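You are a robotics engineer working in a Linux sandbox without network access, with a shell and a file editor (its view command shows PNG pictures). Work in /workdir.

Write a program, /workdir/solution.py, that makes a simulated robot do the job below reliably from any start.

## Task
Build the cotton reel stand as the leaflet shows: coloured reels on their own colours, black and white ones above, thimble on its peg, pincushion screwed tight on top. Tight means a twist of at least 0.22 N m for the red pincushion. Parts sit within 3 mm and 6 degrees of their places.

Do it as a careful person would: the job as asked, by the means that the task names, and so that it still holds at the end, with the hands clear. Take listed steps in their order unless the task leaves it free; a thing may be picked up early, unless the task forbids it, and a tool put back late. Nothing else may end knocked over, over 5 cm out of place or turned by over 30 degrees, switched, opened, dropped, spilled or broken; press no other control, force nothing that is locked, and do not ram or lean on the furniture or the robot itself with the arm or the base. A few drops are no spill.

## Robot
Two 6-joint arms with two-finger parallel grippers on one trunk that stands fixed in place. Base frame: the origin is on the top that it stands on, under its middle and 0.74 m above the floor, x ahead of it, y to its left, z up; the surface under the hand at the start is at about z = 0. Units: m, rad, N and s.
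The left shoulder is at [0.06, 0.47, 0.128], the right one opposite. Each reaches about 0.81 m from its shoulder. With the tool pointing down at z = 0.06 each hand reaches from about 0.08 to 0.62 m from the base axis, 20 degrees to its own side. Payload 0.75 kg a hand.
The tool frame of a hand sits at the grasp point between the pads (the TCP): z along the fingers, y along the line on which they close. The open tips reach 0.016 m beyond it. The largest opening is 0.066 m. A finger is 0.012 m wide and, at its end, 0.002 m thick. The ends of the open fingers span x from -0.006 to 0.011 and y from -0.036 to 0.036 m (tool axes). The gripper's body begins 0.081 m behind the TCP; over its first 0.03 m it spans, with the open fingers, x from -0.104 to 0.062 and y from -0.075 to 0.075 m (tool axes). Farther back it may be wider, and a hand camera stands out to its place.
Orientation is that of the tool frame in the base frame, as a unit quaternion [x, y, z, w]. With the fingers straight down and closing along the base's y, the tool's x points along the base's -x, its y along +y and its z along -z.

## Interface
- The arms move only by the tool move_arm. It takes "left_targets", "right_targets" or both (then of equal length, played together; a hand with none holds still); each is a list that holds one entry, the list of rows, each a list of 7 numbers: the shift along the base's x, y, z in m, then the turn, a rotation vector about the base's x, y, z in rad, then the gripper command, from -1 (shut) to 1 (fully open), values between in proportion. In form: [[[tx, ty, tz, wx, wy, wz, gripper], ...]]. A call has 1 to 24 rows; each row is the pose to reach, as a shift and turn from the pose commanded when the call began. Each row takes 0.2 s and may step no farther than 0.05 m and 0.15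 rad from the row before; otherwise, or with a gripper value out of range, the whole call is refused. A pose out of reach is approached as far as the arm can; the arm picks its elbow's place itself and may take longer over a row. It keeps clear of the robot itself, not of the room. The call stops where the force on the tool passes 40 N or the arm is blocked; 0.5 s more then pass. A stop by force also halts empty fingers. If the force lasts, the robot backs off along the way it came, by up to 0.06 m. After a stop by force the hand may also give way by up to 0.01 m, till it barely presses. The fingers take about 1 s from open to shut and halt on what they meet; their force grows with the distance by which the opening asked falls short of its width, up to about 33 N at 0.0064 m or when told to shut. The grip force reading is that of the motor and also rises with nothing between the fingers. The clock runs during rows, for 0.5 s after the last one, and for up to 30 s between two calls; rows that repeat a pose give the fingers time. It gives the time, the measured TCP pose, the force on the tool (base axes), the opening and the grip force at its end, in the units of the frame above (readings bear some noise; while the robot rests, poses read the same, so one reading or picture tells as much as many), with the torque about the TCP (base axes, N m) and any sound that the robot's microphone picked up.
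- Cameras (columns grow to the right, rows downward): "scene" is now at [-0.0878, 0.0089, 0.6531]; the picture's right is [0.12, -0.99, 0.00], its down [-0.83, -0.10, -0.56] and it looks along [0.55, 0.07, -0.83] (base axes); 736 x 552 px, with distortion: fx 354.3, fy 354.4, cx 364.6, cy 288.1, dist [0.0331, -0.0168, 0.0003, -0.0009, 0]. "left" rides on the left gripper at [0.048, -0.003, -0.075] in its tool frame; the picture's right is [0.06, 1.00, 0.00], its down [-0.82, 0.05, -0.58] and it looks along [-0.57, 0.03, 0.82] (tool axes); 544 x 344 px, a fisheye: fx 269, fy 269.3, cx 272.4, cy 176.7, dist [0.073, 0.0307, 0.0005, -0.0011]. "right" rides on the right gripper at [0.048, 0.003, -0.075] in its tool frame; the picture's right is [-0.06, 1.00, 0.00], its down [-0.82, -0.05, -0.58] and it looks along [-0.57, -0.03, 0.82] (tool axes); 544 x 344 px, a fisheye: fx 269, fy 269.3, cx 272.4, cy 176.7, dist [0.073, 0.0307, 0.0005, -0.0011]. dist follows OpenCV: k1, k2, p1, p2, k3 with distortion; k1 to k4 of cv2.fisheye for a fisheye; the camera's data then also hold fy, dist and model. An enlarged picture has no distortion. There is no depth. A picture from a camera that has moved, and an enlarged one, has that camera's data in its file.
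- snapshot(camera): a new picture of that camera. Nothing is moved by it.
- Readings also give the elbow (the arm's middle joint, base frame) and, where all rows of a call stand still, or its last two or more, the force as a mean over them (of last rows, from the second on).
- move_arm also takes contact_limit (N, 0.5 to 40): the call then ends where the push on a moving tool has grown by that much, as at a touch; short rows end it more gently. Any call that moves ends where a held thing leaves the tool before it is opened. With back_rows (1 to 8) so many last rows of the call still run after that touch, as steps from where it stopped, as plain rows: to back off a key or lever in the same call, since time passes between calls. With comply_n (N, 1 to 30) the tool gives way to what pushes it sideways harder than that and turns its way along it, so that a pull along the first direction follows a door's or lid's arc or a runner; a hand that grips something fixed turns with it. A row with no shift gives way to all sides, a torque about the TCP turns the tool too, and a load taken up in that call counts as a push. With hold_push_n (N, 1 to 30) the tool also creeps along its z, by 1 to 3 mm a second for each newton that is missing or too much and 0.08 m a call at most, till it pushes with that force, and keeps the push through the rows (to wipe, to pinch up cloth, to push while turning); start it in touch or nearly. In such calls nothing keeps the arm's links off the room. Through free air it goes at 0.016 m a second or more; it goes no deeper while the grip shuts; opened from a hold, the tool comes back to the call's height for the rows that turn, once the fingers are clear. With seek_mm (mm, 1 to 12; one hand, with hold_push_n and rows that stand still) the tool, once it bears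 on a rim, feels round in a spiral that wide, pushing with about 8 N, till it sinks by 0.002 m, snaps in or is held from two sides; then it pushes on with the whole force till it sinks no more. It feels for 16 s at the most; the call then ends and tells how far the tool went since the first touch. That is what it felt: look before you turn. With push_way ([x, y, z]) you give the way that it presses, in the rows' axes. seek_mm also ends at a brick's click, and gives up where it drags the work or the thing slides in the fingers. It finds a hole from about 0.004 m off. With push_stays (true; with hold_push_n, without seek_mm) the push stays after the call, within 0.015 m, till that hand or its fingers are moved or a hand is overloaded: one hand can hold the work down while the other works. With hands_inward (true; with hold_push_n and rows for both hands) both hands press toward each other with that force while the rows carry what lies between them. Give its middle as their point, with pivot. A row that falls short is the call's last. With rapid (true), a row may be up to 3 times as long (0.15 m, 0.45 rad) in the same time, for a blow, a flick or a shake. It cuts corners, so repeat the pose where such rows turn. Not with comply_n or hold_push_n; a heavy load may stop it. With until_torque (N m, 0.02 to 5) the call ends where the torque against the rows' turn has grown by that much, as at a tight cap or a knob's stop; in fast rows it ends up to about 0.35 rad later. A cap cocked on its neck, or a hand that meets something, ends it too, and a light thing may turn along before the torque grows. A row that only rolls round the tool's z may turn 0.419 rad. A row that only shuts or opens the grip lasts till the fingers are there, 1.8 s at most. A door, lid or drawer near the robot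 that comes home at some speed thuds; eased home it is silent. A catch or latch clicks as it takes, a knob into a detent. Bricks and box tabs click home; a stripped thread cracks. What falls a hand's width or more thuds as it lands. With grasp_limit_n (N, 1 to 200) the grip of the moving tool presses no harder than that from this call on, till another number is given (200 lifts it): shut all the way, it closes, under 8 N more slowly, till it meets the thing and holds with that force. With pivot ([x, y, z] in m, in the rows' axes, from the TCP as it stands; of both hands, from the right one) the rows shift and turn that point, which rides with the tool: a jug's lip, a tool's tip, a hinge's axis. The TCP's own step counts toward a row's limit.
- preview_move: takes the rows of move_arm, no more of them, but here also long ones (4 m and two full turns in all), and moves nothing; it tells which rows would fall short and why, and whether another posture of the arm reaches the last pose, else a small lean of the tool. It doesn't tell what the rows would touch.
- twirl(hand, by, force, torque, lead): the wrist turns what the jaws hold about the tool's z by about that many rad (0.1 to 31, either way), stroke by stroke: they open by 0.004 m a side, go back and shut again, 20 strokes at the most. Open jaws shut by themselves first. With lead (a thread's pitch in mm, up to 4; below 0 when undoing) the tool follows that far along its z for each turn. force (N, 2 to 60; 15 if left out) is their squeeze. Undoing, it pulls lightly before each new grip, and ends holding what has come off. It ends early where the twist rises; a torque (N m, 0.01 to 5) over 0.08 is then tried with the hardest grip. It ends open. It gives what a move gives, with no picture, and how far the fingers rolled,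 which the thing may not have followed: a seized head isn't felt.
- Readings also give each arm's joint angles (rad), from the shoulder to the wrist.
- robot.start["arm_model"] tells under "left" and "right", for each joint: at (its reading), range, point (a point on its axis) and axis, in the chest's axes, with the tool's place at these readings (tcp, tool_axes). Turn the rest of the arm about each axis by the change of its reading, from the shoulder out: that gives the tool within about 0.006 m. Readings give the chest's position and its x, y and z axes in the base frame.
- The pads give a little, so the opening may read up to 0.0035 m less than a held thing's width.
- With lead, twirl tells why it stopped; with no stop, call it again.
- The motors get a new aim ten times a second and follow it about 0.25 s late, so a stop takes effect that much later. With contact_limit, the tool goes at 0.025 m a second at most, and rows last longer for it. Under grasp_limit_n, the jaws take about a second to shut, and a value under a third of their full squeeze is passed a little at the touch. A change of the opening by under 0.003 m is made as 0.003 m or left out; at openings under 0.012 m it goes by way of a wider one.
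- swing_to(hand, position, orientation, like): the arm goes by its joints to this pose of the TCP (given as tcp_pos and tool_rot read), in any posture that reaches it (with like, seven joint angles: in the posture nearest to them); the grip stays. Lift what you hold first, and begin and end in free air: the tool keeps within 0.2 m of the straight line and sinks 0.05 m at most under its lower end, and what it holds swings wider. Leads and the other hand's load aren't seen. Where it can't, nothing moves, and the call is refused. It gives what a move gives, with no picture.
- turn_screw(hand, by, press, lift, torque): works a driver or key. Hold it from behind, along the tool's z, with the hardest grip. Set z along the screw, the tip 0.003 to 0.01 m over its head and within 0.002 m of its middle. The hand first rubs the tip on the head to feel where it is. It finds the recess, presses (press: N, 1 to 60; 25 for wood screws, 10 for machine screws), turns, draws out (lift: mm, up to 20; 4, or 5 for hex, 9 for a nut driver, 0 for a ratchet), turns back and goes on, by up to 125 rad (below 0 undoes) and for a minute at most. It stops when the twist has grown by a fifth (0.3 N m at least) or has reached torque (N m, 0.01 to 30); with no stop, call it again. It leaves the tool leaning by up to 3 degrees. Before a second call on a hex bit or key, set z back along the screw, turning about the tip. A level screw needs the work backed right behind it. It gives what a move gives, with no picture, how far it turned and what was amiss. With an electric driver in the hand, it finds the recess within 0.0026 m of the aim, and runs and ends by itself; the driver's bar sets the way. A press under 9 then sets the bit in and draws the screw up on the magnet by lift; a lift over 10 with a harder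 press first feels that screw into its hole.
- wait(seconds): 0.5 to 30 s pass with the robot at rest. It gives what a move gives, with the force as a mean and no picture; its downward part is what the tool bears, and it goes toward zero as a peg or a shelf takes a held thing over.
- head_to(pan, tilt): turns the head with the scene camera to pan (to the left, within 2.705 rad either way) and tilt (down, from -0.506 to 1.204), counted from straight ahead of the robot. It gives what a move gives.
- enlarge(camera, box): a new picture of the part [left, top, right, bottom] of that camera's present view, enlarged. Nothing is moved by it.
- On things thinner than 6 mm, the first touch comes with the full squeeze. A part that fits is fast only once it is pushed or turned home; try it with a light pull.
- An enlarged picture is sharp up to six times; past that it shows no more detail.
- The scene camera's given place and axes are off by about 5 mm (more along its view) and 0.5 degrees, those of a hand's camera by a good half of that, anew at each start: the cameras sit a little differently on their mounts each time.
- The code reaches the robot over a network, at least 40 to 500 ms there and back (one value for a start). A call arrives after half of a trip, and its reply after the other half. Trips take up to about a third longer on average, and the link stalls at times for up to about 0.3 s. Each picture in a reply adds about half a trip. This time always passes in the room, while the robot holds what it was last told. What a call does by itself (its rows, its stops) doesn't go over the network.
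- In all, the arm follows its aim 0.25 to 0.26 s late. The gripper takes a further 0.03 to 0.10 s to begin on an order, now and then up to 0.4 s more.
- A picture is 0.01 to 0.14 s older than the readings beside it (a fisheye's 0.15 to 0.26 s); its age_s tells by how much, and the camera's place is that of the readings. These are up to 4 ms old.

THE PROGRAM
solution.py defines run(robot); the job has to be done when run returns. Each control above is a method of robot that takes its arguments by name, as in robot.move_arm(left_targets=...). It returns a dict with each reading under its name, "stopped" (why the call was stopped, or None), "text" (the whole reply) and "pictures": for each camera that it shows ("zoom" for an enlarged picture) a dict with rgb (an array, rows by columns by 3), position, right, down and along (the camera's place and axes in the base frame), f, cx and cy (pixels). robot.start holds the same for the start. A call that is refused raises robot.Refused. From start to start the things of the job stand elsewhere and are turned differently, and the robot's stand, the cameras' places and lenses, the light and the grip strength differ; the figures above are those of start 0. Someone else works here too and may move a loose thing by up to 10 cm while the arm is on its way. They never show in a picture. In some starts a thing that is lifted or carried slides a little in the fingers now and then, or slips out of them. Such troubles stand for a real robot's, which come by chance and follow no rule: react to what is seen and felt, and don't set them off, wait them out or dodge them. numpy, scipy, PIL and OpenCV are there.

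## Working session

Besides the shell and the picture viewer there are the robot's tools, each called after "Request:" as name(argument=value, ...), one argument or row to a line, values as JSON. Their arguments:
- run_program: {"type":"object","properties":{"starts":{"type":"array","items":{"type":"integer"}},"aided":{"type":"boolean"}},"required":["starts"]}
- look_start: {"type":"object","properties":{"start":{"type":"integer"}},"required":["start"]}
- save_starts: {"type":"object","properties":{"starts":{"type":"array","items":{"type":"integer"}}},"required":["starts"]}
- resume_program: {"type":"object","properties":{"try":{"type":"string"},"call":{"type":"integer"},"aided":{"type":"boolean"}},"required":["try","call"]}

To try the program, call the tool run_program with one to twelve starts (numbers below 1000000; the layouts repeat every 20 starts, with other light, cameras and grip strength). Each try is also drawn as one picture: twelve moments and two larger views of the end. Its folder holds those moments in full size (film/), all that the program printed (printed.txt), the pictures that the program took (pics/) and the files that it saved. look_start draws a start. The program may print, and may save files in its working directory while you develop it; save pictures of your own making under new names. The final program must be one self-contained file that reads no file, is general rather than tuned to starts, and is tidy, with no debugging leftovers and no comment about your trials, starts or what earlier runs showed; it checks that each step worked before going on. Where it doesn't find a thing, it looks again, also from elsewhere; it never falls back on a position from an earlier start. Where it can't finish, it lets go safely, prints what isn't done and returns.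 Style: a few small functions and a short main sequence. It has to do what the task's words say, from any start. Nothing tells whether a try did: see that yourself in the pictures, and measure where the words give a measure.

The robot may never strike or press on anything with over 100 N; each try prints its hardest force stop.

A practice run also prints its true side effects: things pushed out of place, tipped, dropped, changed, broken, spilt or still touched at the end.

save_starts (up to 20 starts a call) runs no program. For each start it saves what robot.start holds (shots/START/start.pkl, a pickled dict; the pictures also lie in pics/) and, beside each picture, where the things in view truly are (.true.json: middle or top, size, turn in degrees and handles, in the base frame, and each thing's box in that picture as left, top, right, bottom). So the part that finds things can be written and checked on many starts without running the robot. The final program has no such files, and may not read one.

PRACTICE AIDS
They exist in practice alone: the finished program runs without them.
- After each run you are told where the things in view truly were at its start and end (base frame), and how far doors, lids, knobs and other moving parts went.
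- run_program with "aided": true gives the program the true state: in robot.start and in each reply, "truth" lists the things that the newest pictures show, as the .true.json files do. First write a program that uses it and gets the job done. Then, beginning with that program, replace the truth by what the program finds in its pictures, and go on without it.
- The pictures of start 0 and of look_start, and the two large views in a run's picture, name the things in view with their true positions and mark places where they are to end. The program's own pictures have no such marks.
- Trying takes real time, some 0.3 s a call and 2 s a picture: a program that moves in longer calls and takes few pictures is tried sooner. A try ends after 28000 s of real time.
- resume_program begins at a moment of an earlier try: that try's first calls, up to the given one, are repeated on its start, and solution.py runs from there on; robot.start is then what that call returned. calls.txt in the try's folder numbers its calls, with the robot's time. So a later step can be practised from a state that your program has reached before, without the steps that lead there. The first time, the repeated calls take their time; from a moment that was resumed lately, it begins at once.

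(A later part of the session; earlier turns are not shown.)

```bash
cd /workdir && cat dev/build.py | head -60
```

```text
import sys,re
final='--final' in sys.argv
mods=[a for a in sys.argv[1:] if not a.startswith('--')]
out=[]
def add(name,seen=set()):
    if name in seen: return
    seen.add(name);body=[]
    for l in open(f'/workdir/dev/{name}.py').read().split('\n'):
        m=re.match(r'from (\w+) import \*',l)
        if m: add(m[1]);continue
        if final and l.rstrip().endswith('# dev'): continue
        body.append(l)
    out.append('\n'.join(body).strip('\n'))
for m in mods: add(m)
open('/workdir/solution.py','w').write('\n\n\n'.join(o for o in out if o)+'\n')
import py_compile;py_compile.compile('/workdir/solution.py',cfile='/tmp/x.pyc',doraise=True)
print('built',sum(o.count('\n')+3 for o in out),'lines')
```

```bash
cd /workdir && cut -c1-190 runs/034_start83/log.txt | sed -n 156,270p
```

```text
 434   stand 0.51 [-0.   0.2 -0.7  0.1 -0.  -0.3] k056
 436   over [ 0.3 -0.2  5.5  0.1 -0.3  0.3]
 438   down [ 0.5  0.8 -0.6 -0.1  0.1  0. ] [-0.2  0.8  2.3]
 440   down [ 0.7  1.4  0.6  0.   0.1 -0.2] [ 0.2 -1.7  7.1]
 441   load 0.72 0.72 [ 0.4 -0.2  0.2  0.  -0.1 -0. ] w 30.40 
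 441   seat [ 0.7  1.  -0.8  0.1  0.  -0.2]
 446   check 0.66 [ 0.6  1.2 -1.3  0.2 -0.3 -0. ] open 50.00 k057
 447 == step 10 call 290
 447 pick tier right 10
 449 sight tier right 0.65 [ 2.1 -1.9  0.7  0.1 -0.1  0.1] k058
 452   at [-0.5 -0.3 -1.9  0.1  0.1  0. ] width 26.00 22.60
 456    miss [-1.7  1.6 -8.9 -0.5  0.4 -0.1]
 459  watch 0.57 [ 0.1 -0.3 -0.   0.  -0.  -0.3] k059
 464   load 0.57 0.65 [-0.1  0.3  0.5  0.5  0.1  0. ] w 26.00 
 464   stand 0.66 [ 0.2 -0.4 -0.1  0.  -0.   0.3] k060
 469   over [-0.1 -0.1  2.5 -0.1  0.1 -0.1]
 473   down [ 1.2  0.1 21.4  2.  -1.1 -0. ] [ 3.9  6.  12.7]
 479  watch 0.57 [-0.  0. -0.  0.  0.  0.] k061
 483   load 0.56 0.64 [ 0.2 -0.2 -0.2  0.1  0.1  0.1] w 26.00 
 483   stand 0.64 [ 0.2 -0.4 -0.1  0.  -0.   0.3] k062
 487   over [-0.3  0.1  7.8 -0.  -0.   0.2]
 489   down [-0.2 -1.  -1.2 -0.3  0.3 -0.2] [ 7.1 10.9  1.7]
 493   down [-0.7  0.4 -0.3 -0.2  0.1 -0.1] [5.9 8.9 0.9]
 498   down [-0.8  0.3  4.2 -0.1  0.  -0. ] [3.1 4.9 3.5]
 505   down [-0.5  0.5  2.3  0.  -0.  -0. ] [-2.7 -2.6  4.1]
 511   load 0.56 0.64 [ 0.1  0.1  0.3 -0.1  0.1  0.1] w 26.00 
 511   seat [-0.6  0.5  1.  -0.1  0.1 -0.1]
 525   check 0.63 [-1.1  0.6  0.6  0.  -0.4  2.5] open 51.00 k063
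 525 == step 11 call 319
 526 pick short pillar right 20
 529 sight short pillar right 0.57 [ 2.5  1.6  0.3  0.   0.  -0. ] k064
 533   at [ 0.2 -0.1  0.6 -0.  -0.1 -0. ] width 25.50 22.30
 542  watch 0.57 [-0.  0. -0.  0.  0. -0.] k065
 543   load 0.64 0.64 [-0.8  0.8 -0.9 -0.1 -0.2  0. ] w 25.50 
 544   stand 0.46 [-0.9  0.7 -0.1 -0.  -0.  -0. ] k066
 548   over [-0.5  0.5  2.1  0.1 -0.1  0. ]
 550   down [ 1.8 -1.5  0.8 -0.3 -0.5  0.1] [3.  6.1 1.8]
 554   down [ 0.4 -0.3 -0.5 -0.2 -0.2 -0. ] [0.3 2.8 2.3]
 558   down [ 1.   0.3  1.5 -0.2 -0.2 -0.2] [-0.1  0.2  2.1]
 562   load 0.53 0.61 [-0.1  0.   0.2  0.  -0.5 -0. ] w 25.50 
 562   seat [ 1.1  0.4  0.3  0.2 -0.5 -0.2]
 572   check 0.53 [ 0.8  0.4 -0.2  0.  -0.1 -0. ] open 51.00 k067
 572 == step 12 call 341
 572 pick black reel right 20
 575    miss [-0.9  1.7 13.3  1.  -0.2 -0.2]
 576 sight black reel right 0.50 [-2.3 -0.5 -0.8  0.1 -0.  -0. ] k068
 577    miss [ -0.6  -2.6 -16.5  -1.5   0.1  -0. ]
 580   at [-1.  -0.5 -1.5 -0.2  0.2  0.1] width 30.60 22.60
 590  watch 0.56 [ 0.1  0.1 -0.  -0.   0.  -0. ] k069
 592   load 0.59 0.59 [-0.6  0.   1.9 -0.  -0.   0. ] w 30.60 
 592   stand 0.56 [ 0.8 -0.4 -0.1  0.   0.   1.5] k070
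 597   over [-0.5  0.1  5.1  0.1 -0.1  0.1]
 602   down [ 2.5  1.5 13.2  1.3 -0.5 -0.5] [ 1.5 -0.1 15. ]
 609  watch 0.55 [-0.1  0.  -0.  -0.   0.   0. ] k071
 611   load 0.61 0.61 [-0.4  0.3 -1.1 -0.5 -0.5  0.2] w 30.60 
 611   stand 0.58 [ 1.3  0.2 -0.   0.   0.   2.7] k072
 614   over [-0.  -0.2  3.4 -0.  -0.2  0. ]
 619   down [ 2.9  0.2 10.2  0.9 -0.2 -0.2] [ 0.2  0.1 10.4]
 626  watch 0.56 [-0.  0. -0. -0.  0.  0.] k073
 631   load 0.31 0.53 [ -2.2   0.4  -3.9  -0.5 -14.    0.1] w 29.50 k074
 637  watch 0.55 [ 0.  0. -0. -0.  0. -0.] k075
 641   load 0.51 0.59 [-0.3 -0.2  0.7 -0.  -0.   0. ] w 29.50 
 642   stand 0.51 [ 0.5 -0.4 -0.1  0.   0.   1.1] k076
 649   over [-0.4 -0.4  3.3  0.2  0.1  0.2]
 654   down [ 2.  -0.5 14.1  1.1 -1.  -0.2] [-3.1 -4.7 15. ]
 663  watch 0.55 [-0.  0. -0. -0.  0.  0.] k077
 667   load 0.52 0.60 [-0.5 -0.3 -0.6  0.1  0.  -0. ] w 29.50 
 668   stand 0.53 [ 0.4 -0.4 -0.   0.   0.   0.5] k078
 672   over [-0.4  0.2  5.1 -0.1 -0.   0.1]
 677   down [ 0.2  0.7 15.   1.2 -0.8 -0.1] [3.  4.6 9. ]
 685  watch 0.55 [ 0.  0. -0. -0.  0. -0.] k079
 691   load 0.52 0.60 [ 0.4  0.4  0.1  0.1 -0.  -0. ] w 29.50 
 692   stand 0.52 [ 0.1 -0.8 -0.   0.   0.   0.3] k080
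 696   over [-0.2 -0.1  2.1 -0.1 -0.1 -0.1]
 701   down [ 0.1  0.4 14.7  1.2 -0.7  0. ] [ 3.2  5.  10.4]
 708  watch 0.54 [-0.  0. -0. -0.  0.  0.] k081
 712   load 0.52 0.60 [ 0.2 -0.1  0.1  0.1  0.  -0. ] w 29.50 
 713   stand 0.50 [ 0.2 -0.8  0.   0.  -0.   0.6] k082
 718   over [ 0.2  0.2  3.9  0.2 -0.2 -0. ]
 724   down [ 0.5  0.4 14.6  1.5 -0.8 -0.3] [ 4.   5.3 10.1]
 731  watch 0.54 [ 0.  0. -0. -0.  0.  0.] k083
 735   load 0.52 0.60 [-0.3  0.  -0.1  0.   0.1 -0. ] w 29.50 
 735   stand 0.52 [ 0.2 -0.7 -0.   0.   0.   0.4] k084
 740   over [-0.4  0.2  4.3 -0.  -0.1  0.1]
 746   down [-0.1  0.8 14.7  1.4 -1.  -0.1] [3.4 5.4 9.7]
 754  watch 0.54 [ 0.  0. -0. -0.  0. -0.] k085
 759   load 0.52 0.60 [ 0.1 -0.3  0.   0.   0.  -0. ] w 29.50 
 759   stand 0.52 [ 0.5 -0.4 -0.   0.   0.   0.9] k086
 763   over [ 0.1 -0.4  4.6  0.1 -0.1  0.4]
 768   down [ 0.8  0.5 14.8  1.7 -0.9 -0.3] [4.4 4.8 9.5]
 774  watch 0.55 [ 0.  0. -0. -0.  0. -0.] k087
 779   load 0.52 0.60 [ 0.1  0.2  0.1  0.   0.  -0. ] w 29.50 
 779   stand 0.50 [ 0.2 -0.6 -0.   0.  -0.   0.6] k088
 786   over [-0.3 -0.1  2.6 -0.3  0.6 -0.1]
 790   down [ 1.7  2.2 14.5  1.4 -0.8 -0.1] [2.7 2.9 8.9]
 797  watch 0.55 [-0. -0. -0. -0.  0.  0.] k089
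 801   load 0.52 0.60 [-0.   0.1  0.1 -0.  -0.   0. ] w 29.50 
 801   stand 0.51 [ 0.4 -0.7 -0.   0.   0.   0.6] k090
 809   over [ 0.2  0.3  7.1  0.1 -0.5  0.1]
 813   down [-0.3  0.8  1.2  0.3 -0.3 -0.1] [ 4.9  8.  -0.2]
 818   down [-0.  -0.3  0.9  0.4 -0.3 -0.2] [-1.8 -3.   3.4]
 822   load 0.56 0.64 [ 0.1  0.3 -0.2 -0.  -0.5  0. ] w 29.50 
 822   seat [-0.3 -0.5  0.1  0.9 -0.1 -0.2]
 834   check 0.62 [ 0.6  2.9  0.4  0.1 -0.   0. ] open 56.00 k091
 834 == step 13 call 445
 835 pick white reel left 20
 840 sight white reel left 0.61 [ 0.1  0.4 -0.9  0.1  0.1  0. ] k092
 843   at [-0.6  0.  -1.2  0.1  0.1 -0. ] width 29.30 22.40
 851  watch 0.54 [ 0.1 -0.  -0.  -0.   0.  -0. ] k093
 852   load 0.62 0.62 [-0.7  0.9  0.3  0.  -0.3 -0. ] w 29.30 
 852   stand 0.55 [-1.2  1.2  0.1 -0.  -0.   1.8] k094
 855   over [-0.6 -0.1  3.9  0.   0.   0.1]
 861   down [-0.   0.6  3.1 -0.3 -0.1  0.3] [ 1.2 -1.9  2.2]
 869   down [-1.4  0.5  3.4 -0.2 -0.1 -0. ] [-0.4  0.1  1.1]
 876   load 0.64 0.64 [ 0.4  0.3  0.7 -0.1  0.1  0. ] w 29.30 
```

```bash
cd /workdir && cat dev/job.py
```

```text
from cell import *


# ---------------------------------------------------------------- handling the parts

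SQUEEZE = 25
PITCHES = [20, 10, 0, 28, 36, 44, 50, -15, -36, -44, 70, 90, -90, 135, -135]


def sight(cell, arm, thing, reach):
    """Find a thing again with the hand's camera."""
    view, before = arm.look(), thing.pose
    lying = before[2, 2] < 0.9
    spin = 0.05 if thing.kind.square else 0.15 if lying else 1e-4
    lift, lean = 0.001 if before[2, 3] < 0.02 else 0.002, 0.15 if lying and thing.kind is CUSHION else 0.005
    spread = [0.005, 0.005, lift, lean, lean, spin]
    thing.pose, score, _ = locate(view, thing.kind, before, spread, reach, cell.things(thing))
    log('sight', thing.kind.name, arm.hand, score, mm(gap(thing.pose, before)), keep('sight ' + thing.kind.name, view, [(thing.kind, thing.pose, cell.things(thing))])) # dev
    if score < 0.22:
        raise Trouble(f'the {thing.kind.name} is not where it was')


def close_on(arm, thing, goal, squeeze=SQUEEZE):
    """Bring the open fingers exactly to their goal and shut them. Gives the thing's pose in the tool frame."""
    kind = thing.kind
    arm.line(goal)
    arm.settle(goal, kind.pad, 0.0015)
    if gap(arm.tool(), goal)[2] > 0.009:
        log('  off', mm(gap(arm.tool(), goal))) # dev
        raise Trouble(f'the fingers did not get round the {kind.name}')
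    arm.grip(0, grasp_limit_n=squeeze)
    log('  at', mm(gap(arm.tool(), goal)), 'width', arm.width * 1e3, arm.reply[arm.hand + '_finger_force']) # dev
    if abs(arm.width + 0.002 - kind.width) > 0.005:
        raise Trouble(f'the {kind.name} was not gripped')
    held = inverse(arm.tool()) @ thing.pose
    return pose([0, -apply(held, UP * kind.grip)[1], 0]) @ held


def pick(cell, arm, thing, pitch):
    """Take a part from the table."""
    kind, held = thing.kind, holding(thing.kind, np.radians(pitch))
    log('pick', kind.name, arm.hand, pitch) # dev
    thing.pose = best_turn(arm, kind, thing.pose, held, cell.posts())[1]
    arm.opening = min(kind.width + ROOM_TO_GRIP, WIDEST)
    cell.travel(arm, backed_off(thing.pose @ inverse(held)))
    cell.vain.append(thing.middle())
    sight(cell, arm, thing, 0.012)
    goal = thing.pose @ inverse(held)
    for distance in (0.02, 0.006):
        arm.line(backed_off(goal, distance))
    arm.load = Thing(kind, close_on(arm, thing, goal))
    cell.vain.pop()
    cell.loose.remove(thing)
    arm.line(backed_off(goal))


def between_fingers(kind, T):
    """Whether a part's axis, at this pose in the tool frame, passes between the pads."""
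    x, _, z = apply(T, np.outer(np.linspace(0, kind.height, 15), UP)).T
    return np.any((abs(x - 0.004) < 0.01) & (z < 0.016))


def find_slid(view, load, blockers):
    """The best fit of a held part, wherever it may have slid and tipped between the fingers."""
    weight, pad = np.diag(1 / np.square([0.004, 0.001, 0.004, 0.03, 0.12, 0.03])), load.kind.pad
    fits = [(pose(pad + [x, 0, z], [0, tip, 0]) @ pose(-pad) @ load.pose, 0, None) for tip in np.radians(range(-72, 73, 12))
            for x in np.arange(-0.016, 0.017, 0.004) for z in np.arange(-0.016, 0.025, 0.004)]
    for count, spreads in ((None, (5,)), (60, (5, 4, 3)), (10, (4, 3, 2.5, 2, 1.5, 1.5, 1.5))):
        fits = [refine(view, load.kind, T, T, weight, blockers, spreads) for T, _, _ in fits[:count]]
        fits = sorted((fit for fit in fits if between_fingers(load.kind, fit[0])), key=lambda fit: -fit[1])
    return fits[:1]


def check_load(cell, arm, view):
    """See how the part sits in the fingers. Says whether it was made out, and whether it has slid or tipped by much."""
    load, eye, back = arm.load, view.eye, inverse(arm.tool())
    view.eye, blockers = back @ eye, [Thing(base.kind, back @ base.pose) for base in cell.bases.values()]
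    T, score, _ = locate(view, load.kind, load.pose, [0.0015, 0.001, 0.0015, 0.02, 0.03, 0.02], 0.003, blockers)
    firm = score # dev
    if score < 0.58:
        T, score, _ = max([(T, score + 0.08, None), *find_slid(view, load, blockers)], key=lambda fit: fit[1])
    view.eye, change = eye, gap(T, load.pose)
    log('  load', firm, score, mm(change), 'w', arm.width * 1e3, keep('load ' + load.kind.name, view, [(load.kind, arm.tool() @ T, list(cell.bases.values()))]) if firm < 0.45 else '') # dev
    if score < 0.3:
        return False, False
    load.pose = T
    return True, np.linalg.norm(change[:3]) > 0.005 or np.linalg.norm(change[3:]) > 0.09


def aim_at(cell, arm, step, view, watched):
    """The step's seat as it lies from the hand, found in the same picture as the held part."""
    base = cell.bases[step.base]
    blockers = [Thing(arm.load.kind, arm.held()), *cell.things(base)]
    spread = [0.001, 0.001, 0.0007, 0.003, 0.003, 0.035 if step.base is TIER else 0.01]
    T, score, _ = locate(view, base.kind, base.pose, spread, 0.002, blockers)
    log('  stand', score, mm(gap(T @ step.seat, cell.seat(step))), keep('put ' + step.kind.name, view, [(step.kind, blockers[0].pose, []), (base.kind, T, blockers)])) # dev
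    if score < 0.3 and not watched:
        raise Trouble('the stand is not where it was')
    return flat(T @ step.seat) if score > 0.25 else cell.seat(step)


def height_over(arm, place):
    return arm.held()[2, 3] - place[2, 3]


def line_up(arm, place, height):
    """Bring the held part's underside to just above this height over the place."""
    goal = place @ inverse(arm.load.pose)
    for more in (0.009, 0.004):
        arm.line(raised(goal, height + more))
    arm.settle(raised(goal, height), arm.load.pose[:3, 3], 0.0007)
    log('  over', mm(gap(arm.held(), raised(place, height)))) # dev


def slide_down(cell, arm, place, rise):
    """Lower the held part along its peg, stage by stage. Says whether it got to its seat."""
    goal = place @ inverse(arm.load.pose)
    for height in np.linspace(rise, -0.001, int(rise / 0.024) + 2)[1:]:
        arm.line(raised(goal, height), 0.005, free=False)
        log('  down', mm(gap(arm.held(), raised(place, height))), np.array(arm.reply[arm.hand + '_force'])) # dev
        on_tip = height_over(arm, place) > rise - 0.002 and arm.reply[arm.hand + '_force'][2] > 7
        if on_tip or height_over(arm, place) > height + 0.01:
            return False
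    if height_over(arm, place) > 0.0015:
        arm.line(raised(goal, -0.003 - height_over(arm, place)), 0.005, free=False)
    check_load(cell, arm, arm.look())
    log('  seat', mm(gap(arm.held(), place))) # dev
    x, y, z, *tilt, _ = gap(arm.held(), place)
    return z < min(0.004, rise / 2) and np.hypot(x, y) < 0.007 and np.hypot(*tilt) < min(20 * rise, 0.2)


def put_on(cell, arm, step):
    """Bring the held part over its peg and lower it onto its seat. After misses, feel for the peg in a widening spiral."""
    for attempt in range(14):
        place = best_turn(arm, step.kind, cell.seat(step), arm.load.pose, cell.posts(), step.hover)[1]
        if place is None:
            raise Trouble(f'the {step.kind.name} is held askew')
        turn = inverse(cell.seat(step)) @ place
        cell.travel(arm, raised(place @ inverse(arm.load.pose), step.hover))
        watched, view = cell.watch_stand(arm), arm.look()
        seen, slid = check_load(cell, arm, view)
        if attempt and not seen:
            break
        if slid:
            continue
        place = aim_at(cell, arm, step, view, watched) @ turn
        feel = pose(turned(UP * 2.4 * attempt)[0] * 0.001 * np.sqrt(max(attempt - 1, 0)))
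        line_up(arm, feel @ place, step.rise)
        if slide_down(cell, arm, feel @ place, step.rise):
            return place
        arm.line(raised(arm.tool(), step.hover - height_over(arm, place)), 0.01, free=False)
    raise Trouble(f'the {step.kind.name} does not go on')


def let_go(cell, arm, kind, place):
    """Open the fingers as far as there is room and lift them off the part. Gives the pose in which it stays."""
    openings = [min(kind.width + more, WIDEST) for more in (0.024, 0.018, 0.013, ROOM_TO_LET_GO)]
    arm.load = None
    roomy = (width for width in openings if clearance(arm.body(arm.joints, hand_spheres(width)), cell.posts()) > 0.003)
    arm.grip(next(roomy, openings[-1]))
    arm.line(raised(arm.tool(), 0.033), 0.01)
    view = arm.look()
    spread = [0.003, 0.003, 0.0015, 0.01, 0.01, 0.05 if kind.square or place[2, 2] < 0.9 else 1e-3]
    T, score, _ = locate(view, kind, place, spread, 0.005, cell.things())
    log('  check', score, mm(gap(T, place)), 'open', arm.opening * 1e3, keep('check ' + kind.name, view, [(kind, T, cell.things())])) # dev
    if score < 0.2:
        raise Trouble(f'the {kind.name} did not stay')
    return T


def put_down(cell, arm, rests):
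    """Put the held part on the table, in the first of these poses that the hand can bring it to."""
    kind = arm.load.kind
    for _ in range(3):
        places = (best_turn(arm, kind, rest, arm.load.pose, cell.posts(), 0.05)[1] for rest in rests)
        place = next((place for place in places if place is not None), None)
        if place is None:
            raise Trouble(f'there is no room to put the {kind.name} down')
        cell.travel(arm, raised(place @ inverse(arm.load.pose), 0.035))
        if not check_load(cell, arm, arm.look())[1]:
            break
    line_up(arm, place, 0.002)
    arm.line(raised(place @ inverse(arm.load.pose), -0.002), 0.005, free=False)
    log('  put down', mm(gap(arm.held(), place))) # dev
    cell.loose.append(Thing(kind, nudged(place, gap(let_go(cell, arm, kind, place), place) * [1, 1, 0, 0, 0, 1])))
    cell.withdraw(arm)


def last_resorts(arm, rests):
    """Poses just over these spots of the table in which the held part can be let go, however it sits in the fingers."""
    spheres = spheres_of(arm)
    for x, y in (rest[:2, 3] for rest in rests):
        T = pointing([x, y, 0], np.arctan2(y - arm.chain.shoulder[1], x - arm.chain.shoulder[0]), 0.2)
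        yield raised(T, 0.003 - (apply(T, spheres[:, :3])[:, 2] - spheres[:, 3]).min()) @ arm.load.pose


def next_move(cell, step):
    """The part to take next, its grip, and where to put it down if it can't go straight to its seat."""
    kind, posts, stops = step.kind, cell.posts(), None
    takings = {thing: grips(cell.arms, kind, thing.pose, posts, PITCHES) for thing in cell.loose if thing.kind is kind}
    puttings = grips(cell.arms, kind, cell.seat(step), posts, PITCHES[:6], step.hover)
    ways = {grip: (merit, None) for grip, merit in puttings.items()}
    for _ in range(4):
        moves = [(merits[grip] + ways[grip][0], thing, grip)
                 for thing, merits in takings.items() for grip in merits if grip in ways]
        if moves:
            _, thing, grip = max(moves, key=lambda move: move[0])
            return thing, grip, ways[grip][1]
        stops = stops or [(rest, grips(cell.arms, kind, rest, posts, PITCHES)) for rest in cell.free_rests(kind)]
        further = [(merits[grip] + merits[onward] + ways[onward][0], grip, rest) for rest, merits in stops
                   for onward in merits if onward in ways for grip in merits]
        ways = {grip: (merit, rest) for merit, grip, rest in sorted(further, key=lambda way: way[0])} | ways
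    raise Trouble(f'the {kind.name} cannot be brought to its place')


def fetch(cell, step):
    """Get the step's part into a hand that can put it on, by way of free spots if need be."""
    for _ in range(6):
        thing, (arm, pitch), rest = next_move(cell, step)
        pick(cell, arm, thing, pitch)
        if rest is None:
            return arm
        put_down(cell, arm, [rest])
    raise Trouble(f'the {step.kind.name} does not get into the right hand')


# ---------------------------------------------------------------- screwing the pincushion down

STROKE_STEP, TIGHT = 0.11, 0.38


def screwed(T, axis, angle):
    """Pose T turned clockwise about the upright line through a point."""
    return pose(axis, -UP * angle) @ pose(-axis) @ T


def turning_room(cell, arm, T, sense):
    """How far the hand can turn about the rod from pose T; sense 1 is clockwise."""
    spheres, posts, angle = hand_spheres(WIDEST), cell.posts(cell.bases.get(CUSHION)), 0
    while angle < 2.5:
        q = arm.posture(screwed(raised(T, 0.005), cell.stand.pose[:3, 3], sense * (angle + 1.5 * STROKE_STEP)))
        if not arm.allows(q) or clearance(arm.body(q, spheres), posts) < 0.005:
            break
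        angle += STROKE_STEP
    return angle


def circle(arm, T, axis, first, last, **options):
    """Take the hand round an upright axis, between two angles from pose T. Says whether it got there."""
    angles = np.linspace(first, last, int(abs(last - first) / STROKE_STEP) + 2)[1:]
    return arm.follow([arm.joints_for(screwed(T, axis, angle)) for angle in angles], **options)


def stroke(arm, held, angle):
    """Turn the gripped pincushion, bearing down a little. Says whether it ran freely."""
    start = arm.tool() @ held # dev
    done = circle(arm, raised(arm.tool(), -0.001), (arm.tool() @ held)[:3, 3], 0, angle, free=False, until_torque=0.12)
    log('  stroke', angle, done, mm(gap(arm.tool() @ held, start)), 'twist', arm.twist(), 'F', np.array(arm.reply[arm.hand + '_force']), 'w', arm.width * 1e3) # dev
    return done


def tighten(arm, held, room):
    """Creep on till the wrist bears the full twist. Says whether it came to that."""
    start = arm.tool()
    for angle in np.arange(0.04, min(room, 0.9), 0.035):
        arm.follow([arm.joints_for(screwed(start, (start @ held)[:3, 3], angle))], free=False)
        log('  creep', angle, arm.twist(), mm(gap(arm.tool(), start)), 'w', arm.width * 1e3) # dev
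        if arm.twist() > TIGHT and arm.send([arm.aim]) and arm.twist() > TIGHT - 0.04:
            arm.follow([arm.joints], free=False)
            return True
    return False


def go_back(arm, place, held, angle):
    """Open the fingers and take them round the pincushion, to this angle from their middle pose."""
    middle = raised(place @ inverse(held), 0.002)
    arm.grip(WIDEST)
    circle(arm, middle, place[:3, 3], -gap(arm.tool(), middle)[5], angle)


def best_stroke(cell):
    """The arm, grip and middle pose for long strokes with an upright hand, and how far they reach either way."""
    strokes, cushion = [], cell.bases[CUSHION]
    for arm in cell.arms:
        for pitch in np.radians([0, 5, 10, 15, 20, 25, 32]):
            held = holding(CUSHION, pitch)
            place = best_turn(arm, CUSHION, cushion.pose, held, cell.posts(cushion), 0.035)[1]
            if place is not None:
                back, on = (turning_room(cell, arm, place @ inverse(held), sense) for sense in (-1, 1))
                strokes.append((min(back + on, 3) - 3 * pitch, arm, held, place, back, on))
    if not strokes:
        raise Trouble('no hand can turn the pincushion')
    return max(strokes, key=lambda option: option[0])[1:]


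def screw_down(cell):
    """Turn the pincushion stroke by stroke till it sits on the washer and is tight."""
    save_state(cell, 19) # dev
    cushion, snug = cell.bases[CUSHION], False
    arm, held, cushion.pose, back, on = best_stroke(cell)
    log('screw', arm.hand, np.degrees(np.arccos(-held[2, 2])), back, on) # dev
    arm.opening = WIDEST
    cell.travel(arm, raised(cushion.pose @ inverse(held), 0.035))
    sight(cell, arm, cushion, 0.012)
    arm.line(raised(cushion.pose @ inverse(held), 0.002))
    go_back(arm, cushion.pose, held, -back)
    for _ in range(int(45 / (back + on + 0.1)) + 6):
        sight(cell, arm, cushion, 0.006)
        cushion.pose = flat(cushion.pose)
        log('  height', cushion.pose[2, 3] * 1e3) # dev
        snug = snug and cushion.pose[2, 3] < WASHER_TOP + 0.002
        start = screwed(cushion.pose @ inverse(held), cushion.pose[:3, 3], -back)
        gripped = close_on(arm, cushion, start, 200 if snug else SQUEEZE)
        tight = snug and tighten(arm, gripped, back + on)
        snug = not snug and not stroke(arm, gripped, back + on)
        go_back(arm, cushion.pose, held, 0 if tight else -back)
        if tight:
            arm.line(raised(arm.tool(), 0.033), 0.01)
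            return
    raise Trouble('the pincushion does not get tight')


# ---------------------------------------------------------------- the job

def fit_part(cell, step):
    """Put a step's part on its seat and see that it stays there."""
    if step not in cell.steps:
        return
    save_state(cell, len(STEPS) - len(cell.steps)) # dev
    if not any(thing.kind is step.kind for thing in cell.loose):
        cell.search(step.kind)
    for thing in cell.loose:
        if thing.kind is step.kind and np.linalg.norm(gap(thing.pose, cell.seat(step))[:3]) < 0.006:
            log('it is on its seat already') # dev
            cell.loose.remove(thing)
            return cell.add(step)
    arm = fetch(cell, step)
    place = put_on(cell, arm, step)
    if step.kind is CUSHION:
        save_state(cell, 18) # dev
        held, arm.load = arm.load.pose, None
        stroke(arm, held, turning_room(cell, arm, arm.tool(), 1))
        go_back(arm, place, held, 0)
    T = let_go(cell, arm, step.kind, place)
    if np.linalg.norm(T[:3, 3] - place[:3, 3]) > 0.006:
        raise Trouble(f'the {step.kind.name} is off its seat')
    cell.add(step)
    cell.withdraw(arm)


def start_afresh(cell):
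    """Empty the hands and look where everything is."""
    for arm in cell.arms:
        if arm.parked and not arm.load:
            continue
        arm.send([arm.aim])
        if arm.load and arm.width < arm.load.kind.width - 0.008:
            arm.load = None
        if not arm.load and arm.opening == 0:
            arm.grip(arm.width + ROOM_TO_GRIP)
        cell.withdraw(arm)
    cell.survey()
    for arm in cell.arms:
        if arm.load:
            rests = cell.free_rests(arm.load.kind)
            put_down(cell, arm, rests + list(last_resorts(arm, rests)))
            cell.survey()


def persist(cell, action, *arguments):
    """Do something, starting afresh whenever it goes wrong. Says whether it got done."""
    for attempt in range(8):
        try:
            if attempt:
                start_afresh(cell)
            action(cell, *arguments)
            return True
        except Exception as trouble:
            print(f'Setback: {trouble}.')
            log('TROUBLE', repr(trouble), 'call', cell.robot.n) # dev
            if not isinstance(trouble, Trouble): import traceback; log(traceback.format_exc()) # dev
            save_state(cell, 100 * (attempt + 1) + len(STEPS) - len(cell.steps)) # dev
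    return False


def run(robot):
    robot = Counted(robot) # dev
    cell = Cell(robot)
    done = (persist(cell, Cell.survey)
            and all(persist(cell, Cell.calibrate, arm) for arm in cell.arms)
            and all(persist(cell, fit_part, step) for step in STEPS)
            and persist(cell, screw_down))
    if not persist(cell, start_afresh):
        print('The hands may not be clear.')
    if done:
        print('The stand is built and the pincushion is tight.')
    else:
        print('Not done:', ', '.join([step.kind.name for step in cell.steps] + ['tightening the pincushion']))
```

```bash
cd /workdir && ls runs/034_start83 | grep -E "^k0(6|7|8|9)" | grep -v pkl | head -50 | tr '\n' ' '; cat dev/mont.py; cat dev/cell.py
```

```text
k060_put_tier.jpg k061_watch.jpg k062_put_tier.jpg k063_check_tier.jpg k064_sight_short_pillar.jpg k065_watch.jpg k066_put_short_pillar.jpg k067_check_short_pillar.jpg k068_sight_black_reel.jpg k069_watch.jpg k070_put_black_reel.jpg k071_watch.jpg k072_put_black_reel.jpg k073_watch.jpg k074_load_black_reel.jpg k075_watch.jpg k076_put_black_reel.jpg k077_watch.jpg k078_put_black_reel.jpg k079_watch.jpg k080_put_black_reel.jpg k081_watch.jpg k082_put_black_reel.jpg k083_watch.jpg k084_put_black_reel.jpg k085_watch.jpg k086_put_black_reel.jpg k087_watch.jpg k088_put_black_reel.jpg k089_watch.jpg k090_put_black_reel.jpg k091_check_black_reel.jpg k092_sight_white_reel.jpg k093_watch.jpg k094_put_white_reel.jpg k095_check_white_reel.jpg k096_sight_black_reel.jpg k097_watch.jpg k098_put_black_reel.jpg k099_check_black_reel.jpg import sys,cv2,numpy as np
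def mont(files,cols,out='/tmp/a.png',scale=1,label=True):
    ims=[cv2.imread(f) if isinstance(f,str) else f for f in files]
    h=max(i.shape[0] for i in ims);w=max(i.shape[1] for i in ims)
    rows=(len(ims)+cols-1)//cols
    M=np.zeros((rows*h,cols*w,3),np.uint8)
    for k,i in enumerate(ims):
        y,x=k//cols*h,k%cols*w
        M[y:y+i.shape[0],x:x+i.shape[1]]=i
        if label and isinstance(files[k],str): cv2.putText(M,files[k].split('/')[-1][:-4],(x+3,y+16),0,0.55,(0,255,255),2)
    if scale!=1: M=cv2.resize(M,None,fx=scale,fy=scale,interpolation=cv2.INTER_AREA)
    cv2.imwrite(out,M)
if __name__=='__main__':
    mont(sys.argv[4:],int(sys.argv[2]),sys.argv[1],float(sys.argv[3]))
from plan import *


# ---------------------------------------------------------------- what is known of the table

ROBOT_POSTS = np.array([[-0.02, 0, 0.045, 0.7], [0, 0, 0.06, 0.05]])


class Cell:
    """The robot and the things before it: the stand as far as it is built, the loose parts and the rest."""

    def __init__(self, robot):
        self.robot, self.arms = robot, [Arm(robot, hand) for hand in ('left', 'right')]
        self.bases, self.loose, self.others, self.steps, self.vain = {}, [], [], list(STEPS), []
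        self.stand, self.scene, self.scene_error, self.first_tones = None, None, np.eye(4), None

    def things(self, without=None):
        return [thing for thing in [*self.bases.values(), *self.loose, *self.others] if thing is not without]

    def posts(self, without=None):
        bases = [[*arm.chain.shoulder[:2], r, top] for arm in self.arms for r, top in ((0.115, 0.02), (0.07, 0.17))]
        return np.vstack([ROBOT_POSTS, bases, *[thing.posts() for thing in self.things(without)]])

    def seat(self, step):
        return self.bases[step.base].pose @ step.seat

    def add(self, step):
        """Take note of a part that has been put on. The tier and the pincushion can still move, so they are kept apart."""
        self.steps.remove(step)
        if step.kind in (TIER, CUSHION):
            self.bases[step.kind] = Thing(copy.deepcopy(step.kind), self.seat(step))
        else:
            self.bases[step.base].kind.include(step.kind, step.seat, with_edges=step.base is FOOT)

    def move_stand(self, T):
        shift = flat(T, 0) @ inverse(self.stand.pose)
        for base in self.bases.values():
            base.pose = flat(shift @ base.pose)

    def withdraw(self, arm):
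        """Rise straight up till the hand and what it holds are clear of the things round them."""
        start, spheres, posts, height = arm.tool(), spheres_of(arm), self.posts(), 0
        while clearance(arm.body(arm.posture(raised(start, height)), spheres), posts) < 0.012:
            if height > 0.2 or not arm.allows(arm.posture(raised(start, height + 0.01))):
                break
            height += 0.01
        if height:
            arm.line(raised(start, height + 0.004), 0.012, free=arm.load is None)

    def travel(self, arm, T, margin=0.02):
        """Bring a hand to a pose, after parking the other one."""
        for other in self.arms:
            if other is not arm and not other.parked:
                self.park(other)
        arm.parked = False
        way = route(arm, arm.joints_for(T), self.posts(), margin)
        for leg in legs(arm, way) if arm.load else [way]:
            arm.follow(leg, pace=0.6 if arm.load else 1)

    def park(self, arm):
        goal = arm.joints_for(pointing([0.3, arm.chain.shoulder[1], 0.28], 0, 0.25))
        arm.follow(route(arm, goal, self.posts()) if self.stand else [lifted(arm, arm.joints, 0.26, 0.57), goal])
        arm.parked = True

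    def overview(self):
        for arm in self.arms:
            if not arm.parked:
                self.park(arm)
        size = self.scene.size
        view = Overview([self.enlarge(np.array([left, top]) * size, 0.283 * size)
                         for top in np.linspace(0.235, 0.706, 3) for left in np.linspace(0, 0.717, 4)])
        view.eye = self.scene_error @ view.read
        return view

    def enlarge(self, corner, size):
        box = np.round(np.r_[corner, np.add(corner, size)]).astype(int)
        return View(self.robot.enlarge(camera='scene', box=box.tolist())['pictures']['zoom'])

    def find_stand(self):
        """Turn the head till the foot shows. As it is known to stand flat, it also calibrates the scene camera."""
        for pan, tilt in ((0, 1.0), (0, 0.85), (0.35, 1.0), (-0.35, 1.0)):
            self.robot.head_to(pan=pan, tilt=tilt)
            self.scene = View(self.robot.snapshot(camera='scene')['pictures']['scene'])
            view = self.overview()
            T, score, _ = find_foot(view, FOOT)
            if score > 0.4:
                self.stand = self.bases[FOOT] = Thing(copy.deepcopy(FOOT), flat(T, 0))
                self.scene_error, self.first_tones = self.stand.pose @ inverse(T), view.tones.astype(np.float16)
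                self.first_data = view.data # dev
                return
        raise Trouble('the foot was not found')

    def survey(self):
        """Find the stand, the leaflet and the loose parts anew."""
        if not self.stand:
            self.find_stand()
        view, above = self.overview(), [base for base in self.bases.values() if base is not self.stand]
        guesses = self.stand.pose, flat(find_foot(view, self.stand.kind)[0], 0)
        fits = [locate(view, self.stand.kind, T, [0.01, 0.01, 1e-4, 1e-4, 1e-4, 0.1], 0.02, above) for T in guesses]
        T, score, _ = max(fits, key=lambda fit: fit[1])
        log('survey foot', [round(float(f[1]), 2) for f in fits], mm(gap(T, self.stand.pose))) # dev
        if score < 0.25:
            raise Trouble('the stand was not found')
        self.move_stand(T)
        hidden = [thing for thing in self.loose
                  if any(base.hides(thing.middle()[None], view) for base in self.bases.values())]
        self.loose, self.others = [], find_leaflet(view) or self.others
        self.loose = [thing for score, thing in self.spot(view, self.missing(), self.first_tones) if score > 0.27]
        for thing in hidden:
            if thing.kind in self.missing() and not self.failures(thing):
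                self.loose.append(thing)
        log('survey', len(self.loose), 'missing', [k.name for k in self.missing()], keep('map', view, [(t.kind, t.pose, []) for t in self.things()])) # dev

    def missing(self):
        """The kinds of the parts that are still needed, but neither known to lie about nor in a hand."""
        kinds = [step.kind for step in self.steps]
        for thing in self.loose + [arm.load for arm in self.arms if arm.load]:
            kinds.remove(thing.kind)
        return kinds

    def failures(self, thing):
        """How often a hand has gone for a part there in vain."""
        return sum(np.linalg.norm(thing.middle() - point) < 0.02 for point in self.vain)

    def spot(self, view, kinds, *before):
        """Scores and things for the kinds that show in a view from above."""
        seats = [Thing(step.kind, self.seat(step)) for step in self.steps[:1] if step.kind in kinds]
        finds = find_parts(view, kinds, self.things(), seats, before)
        return [(score - 0.1 * self.failures(thing), thing) for score, thing in finds]

    def search(self, kind):
        """Look for a missing part again, with the head's camera and then with those of the hands from round the stand."""
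        finds = self.spot(self.overview(), [kind], self.first_tones)
        for pitch, yaw, arm in itertools.product((0, 0.4), (1, -1, 0), self.arms):
            T = self.viewpoint(arm, yaw, pitch, 0.04, 0.29)
            if T is not None and all(score < 0.45 for score, _ in finds):
                self.travel(arm, T, margin=0.03)
                view = Overview([arm.look()])
                finds += self.spot(view, [kind])
                log(' search', arm.hand, yaw, pitch, [round(float(s), 2) for s, _ in finds], keep('search', view, [(kind, t.pose, []) for _, t in finds])) # dev
        if not finds:
            raise Trouble(f'no {kind.name} was found')
        self.loose.append(max(finds, key=lambda find: find[0])[1])

    def watch_stand(self, arm):
        """Follow small moves of the stand with the scene camera. Says whether the arm left enough of it in view."""
        size = self.scene.size / 4.5
        middle = self.scene.pixels(apply(self.stand.pose, [0, 0, 0.04]))
        view = self.enlarge(np.clip(middle - size / 2, 0, self.scene.size - size), size)
        view.eye = self.scene_error @ view.read
        body = arm.body(arm.joints, spheres_of(arm))
        for part in (body[:-8], np.r_[body[5:6], body[-8:]]):
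            corners = part[:, None, :3] + (part[:, None, 3:] + 0.002) * np.r_[np.eye(3), -np.eye(3)] * 1.2
            view.covers.append(cv2.convexHull(view.pixels(corners.reshape(-1, 3)).astype(np.float32))[:, 0])
        if len(visible_edges(view, self.stand.kind, self.stand.pose, self.things(self.stand))[0]) < 35:
            log(' watch blind') # dev
            return False
        spread = [0.005, 0.005, 1e-4, 1e-4, 1e-4, 0.05]
        T, score, _ = locate(view, self.stand.kind, self.stand.pose, spread, 0.012, self.things(self.stand))
        log(' watch', score, mm(gap(T, self.stand.pose)), keep('watch', view, [(self.stand.kind, T, self.things(self.stand))])) # dev
        if score < 0.25:
            raise Trouble('the stand is not where it was')
        self.move_stand(T)
        return True

    def calibrate(self, arm):
        """Look at the foot from several sides to learn where the hand and its camera truly are."""
        foot, calibration, good = self.stand.pose, arm.calibration, 0
        for yaw, pitch in np.radians([(0, 15), (55, 5), (35, 30), (0, 35), (-35, 30), (-55, 5), (0, 0), (0, 20)]):
            T = self.viewpoint(arm, yaw, pitch, 0.05 if good < 2 else 0.025)
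            if T is None:
                continue
            self.travel(arm, T, margin=0.04 if good < 2 else 0.02)
            view = arm.look()
            H = calibration.slopes(view, foot[:3, 3])
            spread = np.sqrt(np.diag(H @ calibration.cover @ H.T)) + 0.002
            T, score, information = locate(view, FOOT, foot, spread, min(2.5 * spread[:3].max(), 0.06), self.loose)
            log(' cal', arm.hand, score, mm(gap(T, foot)), keep('cal', view, [(FOOT, T, self.loose)])) # dev
            if score > 0.45:
                calibration.update(view, T, foot, information)
                good += 1
        log(' state', calibration.state * 1e3) # dev
        if good < 3:
            raise Trouble(f'the {arm.hand} hand does not see the foot')

    def viewpoint(self, arm, yaw, pitch, room, nearest=0.21):
        """The nearest safe pose from which the hand's camera sees the foot; yaw counts from the way that the arm points."""
        yaw += np.arctan2(*(self.stand.pose[:2, 3] - arm.chain.shoulder[:2])[::-1])
        ray = pointing([0, 0, 0], yaw, pitch + 0.38)[:3, 2]
        for distance in np.arange(nearest, 0.45, 0.015):
            T = pointing(self.stand.pose[:3, 3] - distance * ray, yaw, pitch) @ pose([-0.048, 0, 0.075])
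            q = arm.posture(T)
            if arm.allows(q) and clearance(arm.body(q, hand_spheres(WIDEST)), self.posts()) > room:
                return T

    def free_rests(self, kind, without=None):
        """Poses in which a part could rest on the table with room round it, those nearest to both arms first."""
        grid, posts, spots = np.mgrid[0.1:0.47:0.02, -0.34:0.35:0.02].reshape(2, -1).T, self.posts(without), []
        room = (np.linalg.norm(grid[:, None] - posts[:, :2], axis=2) - posts[:, 2]).min(axis=1)
        room -= max(kind.radius, kind.height / 2)
        reach = np.max([np.linalg.norm(grid - arm.chain.shoulder[:2], axis=1) for arm in self.arms], axis=0)
        for i in np.argsort(np.maximum(reach, 0.52) - 2 * np.minimum(room, 0.07)):
            if room[i] > 0.02 and len(spots) < 12 and all(np.linalg.norm(grid[i] - spot) > 0.05 for spot in spots):
                spots.append(grid[i])
        return [pose([*spot, 0], UP * yaw) @ rest for rest in kind.rests for spot in spots
                for yaw in np.radians(range(0, 360, 30) if rest[2, 2] < 0.9 else [0, 30, 60] if kind.square else [0])]
```

```bash
cd /workdir/runs/034_start83 && python3 ../../dev/mont.py /tmp/a.png 2 1 k066_put_short_pillar.jpg k070_put_black_reel.jpg k076_put_black_reel.jpg k090_put_black_reel.jpg k091_check_black_reel.jpg k094_put_white_reel.jpg; python3 -c "
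from PIL import Image; print(Image.open('/tmp/a.png').size)"
```

```text
(2176, 2064)
```

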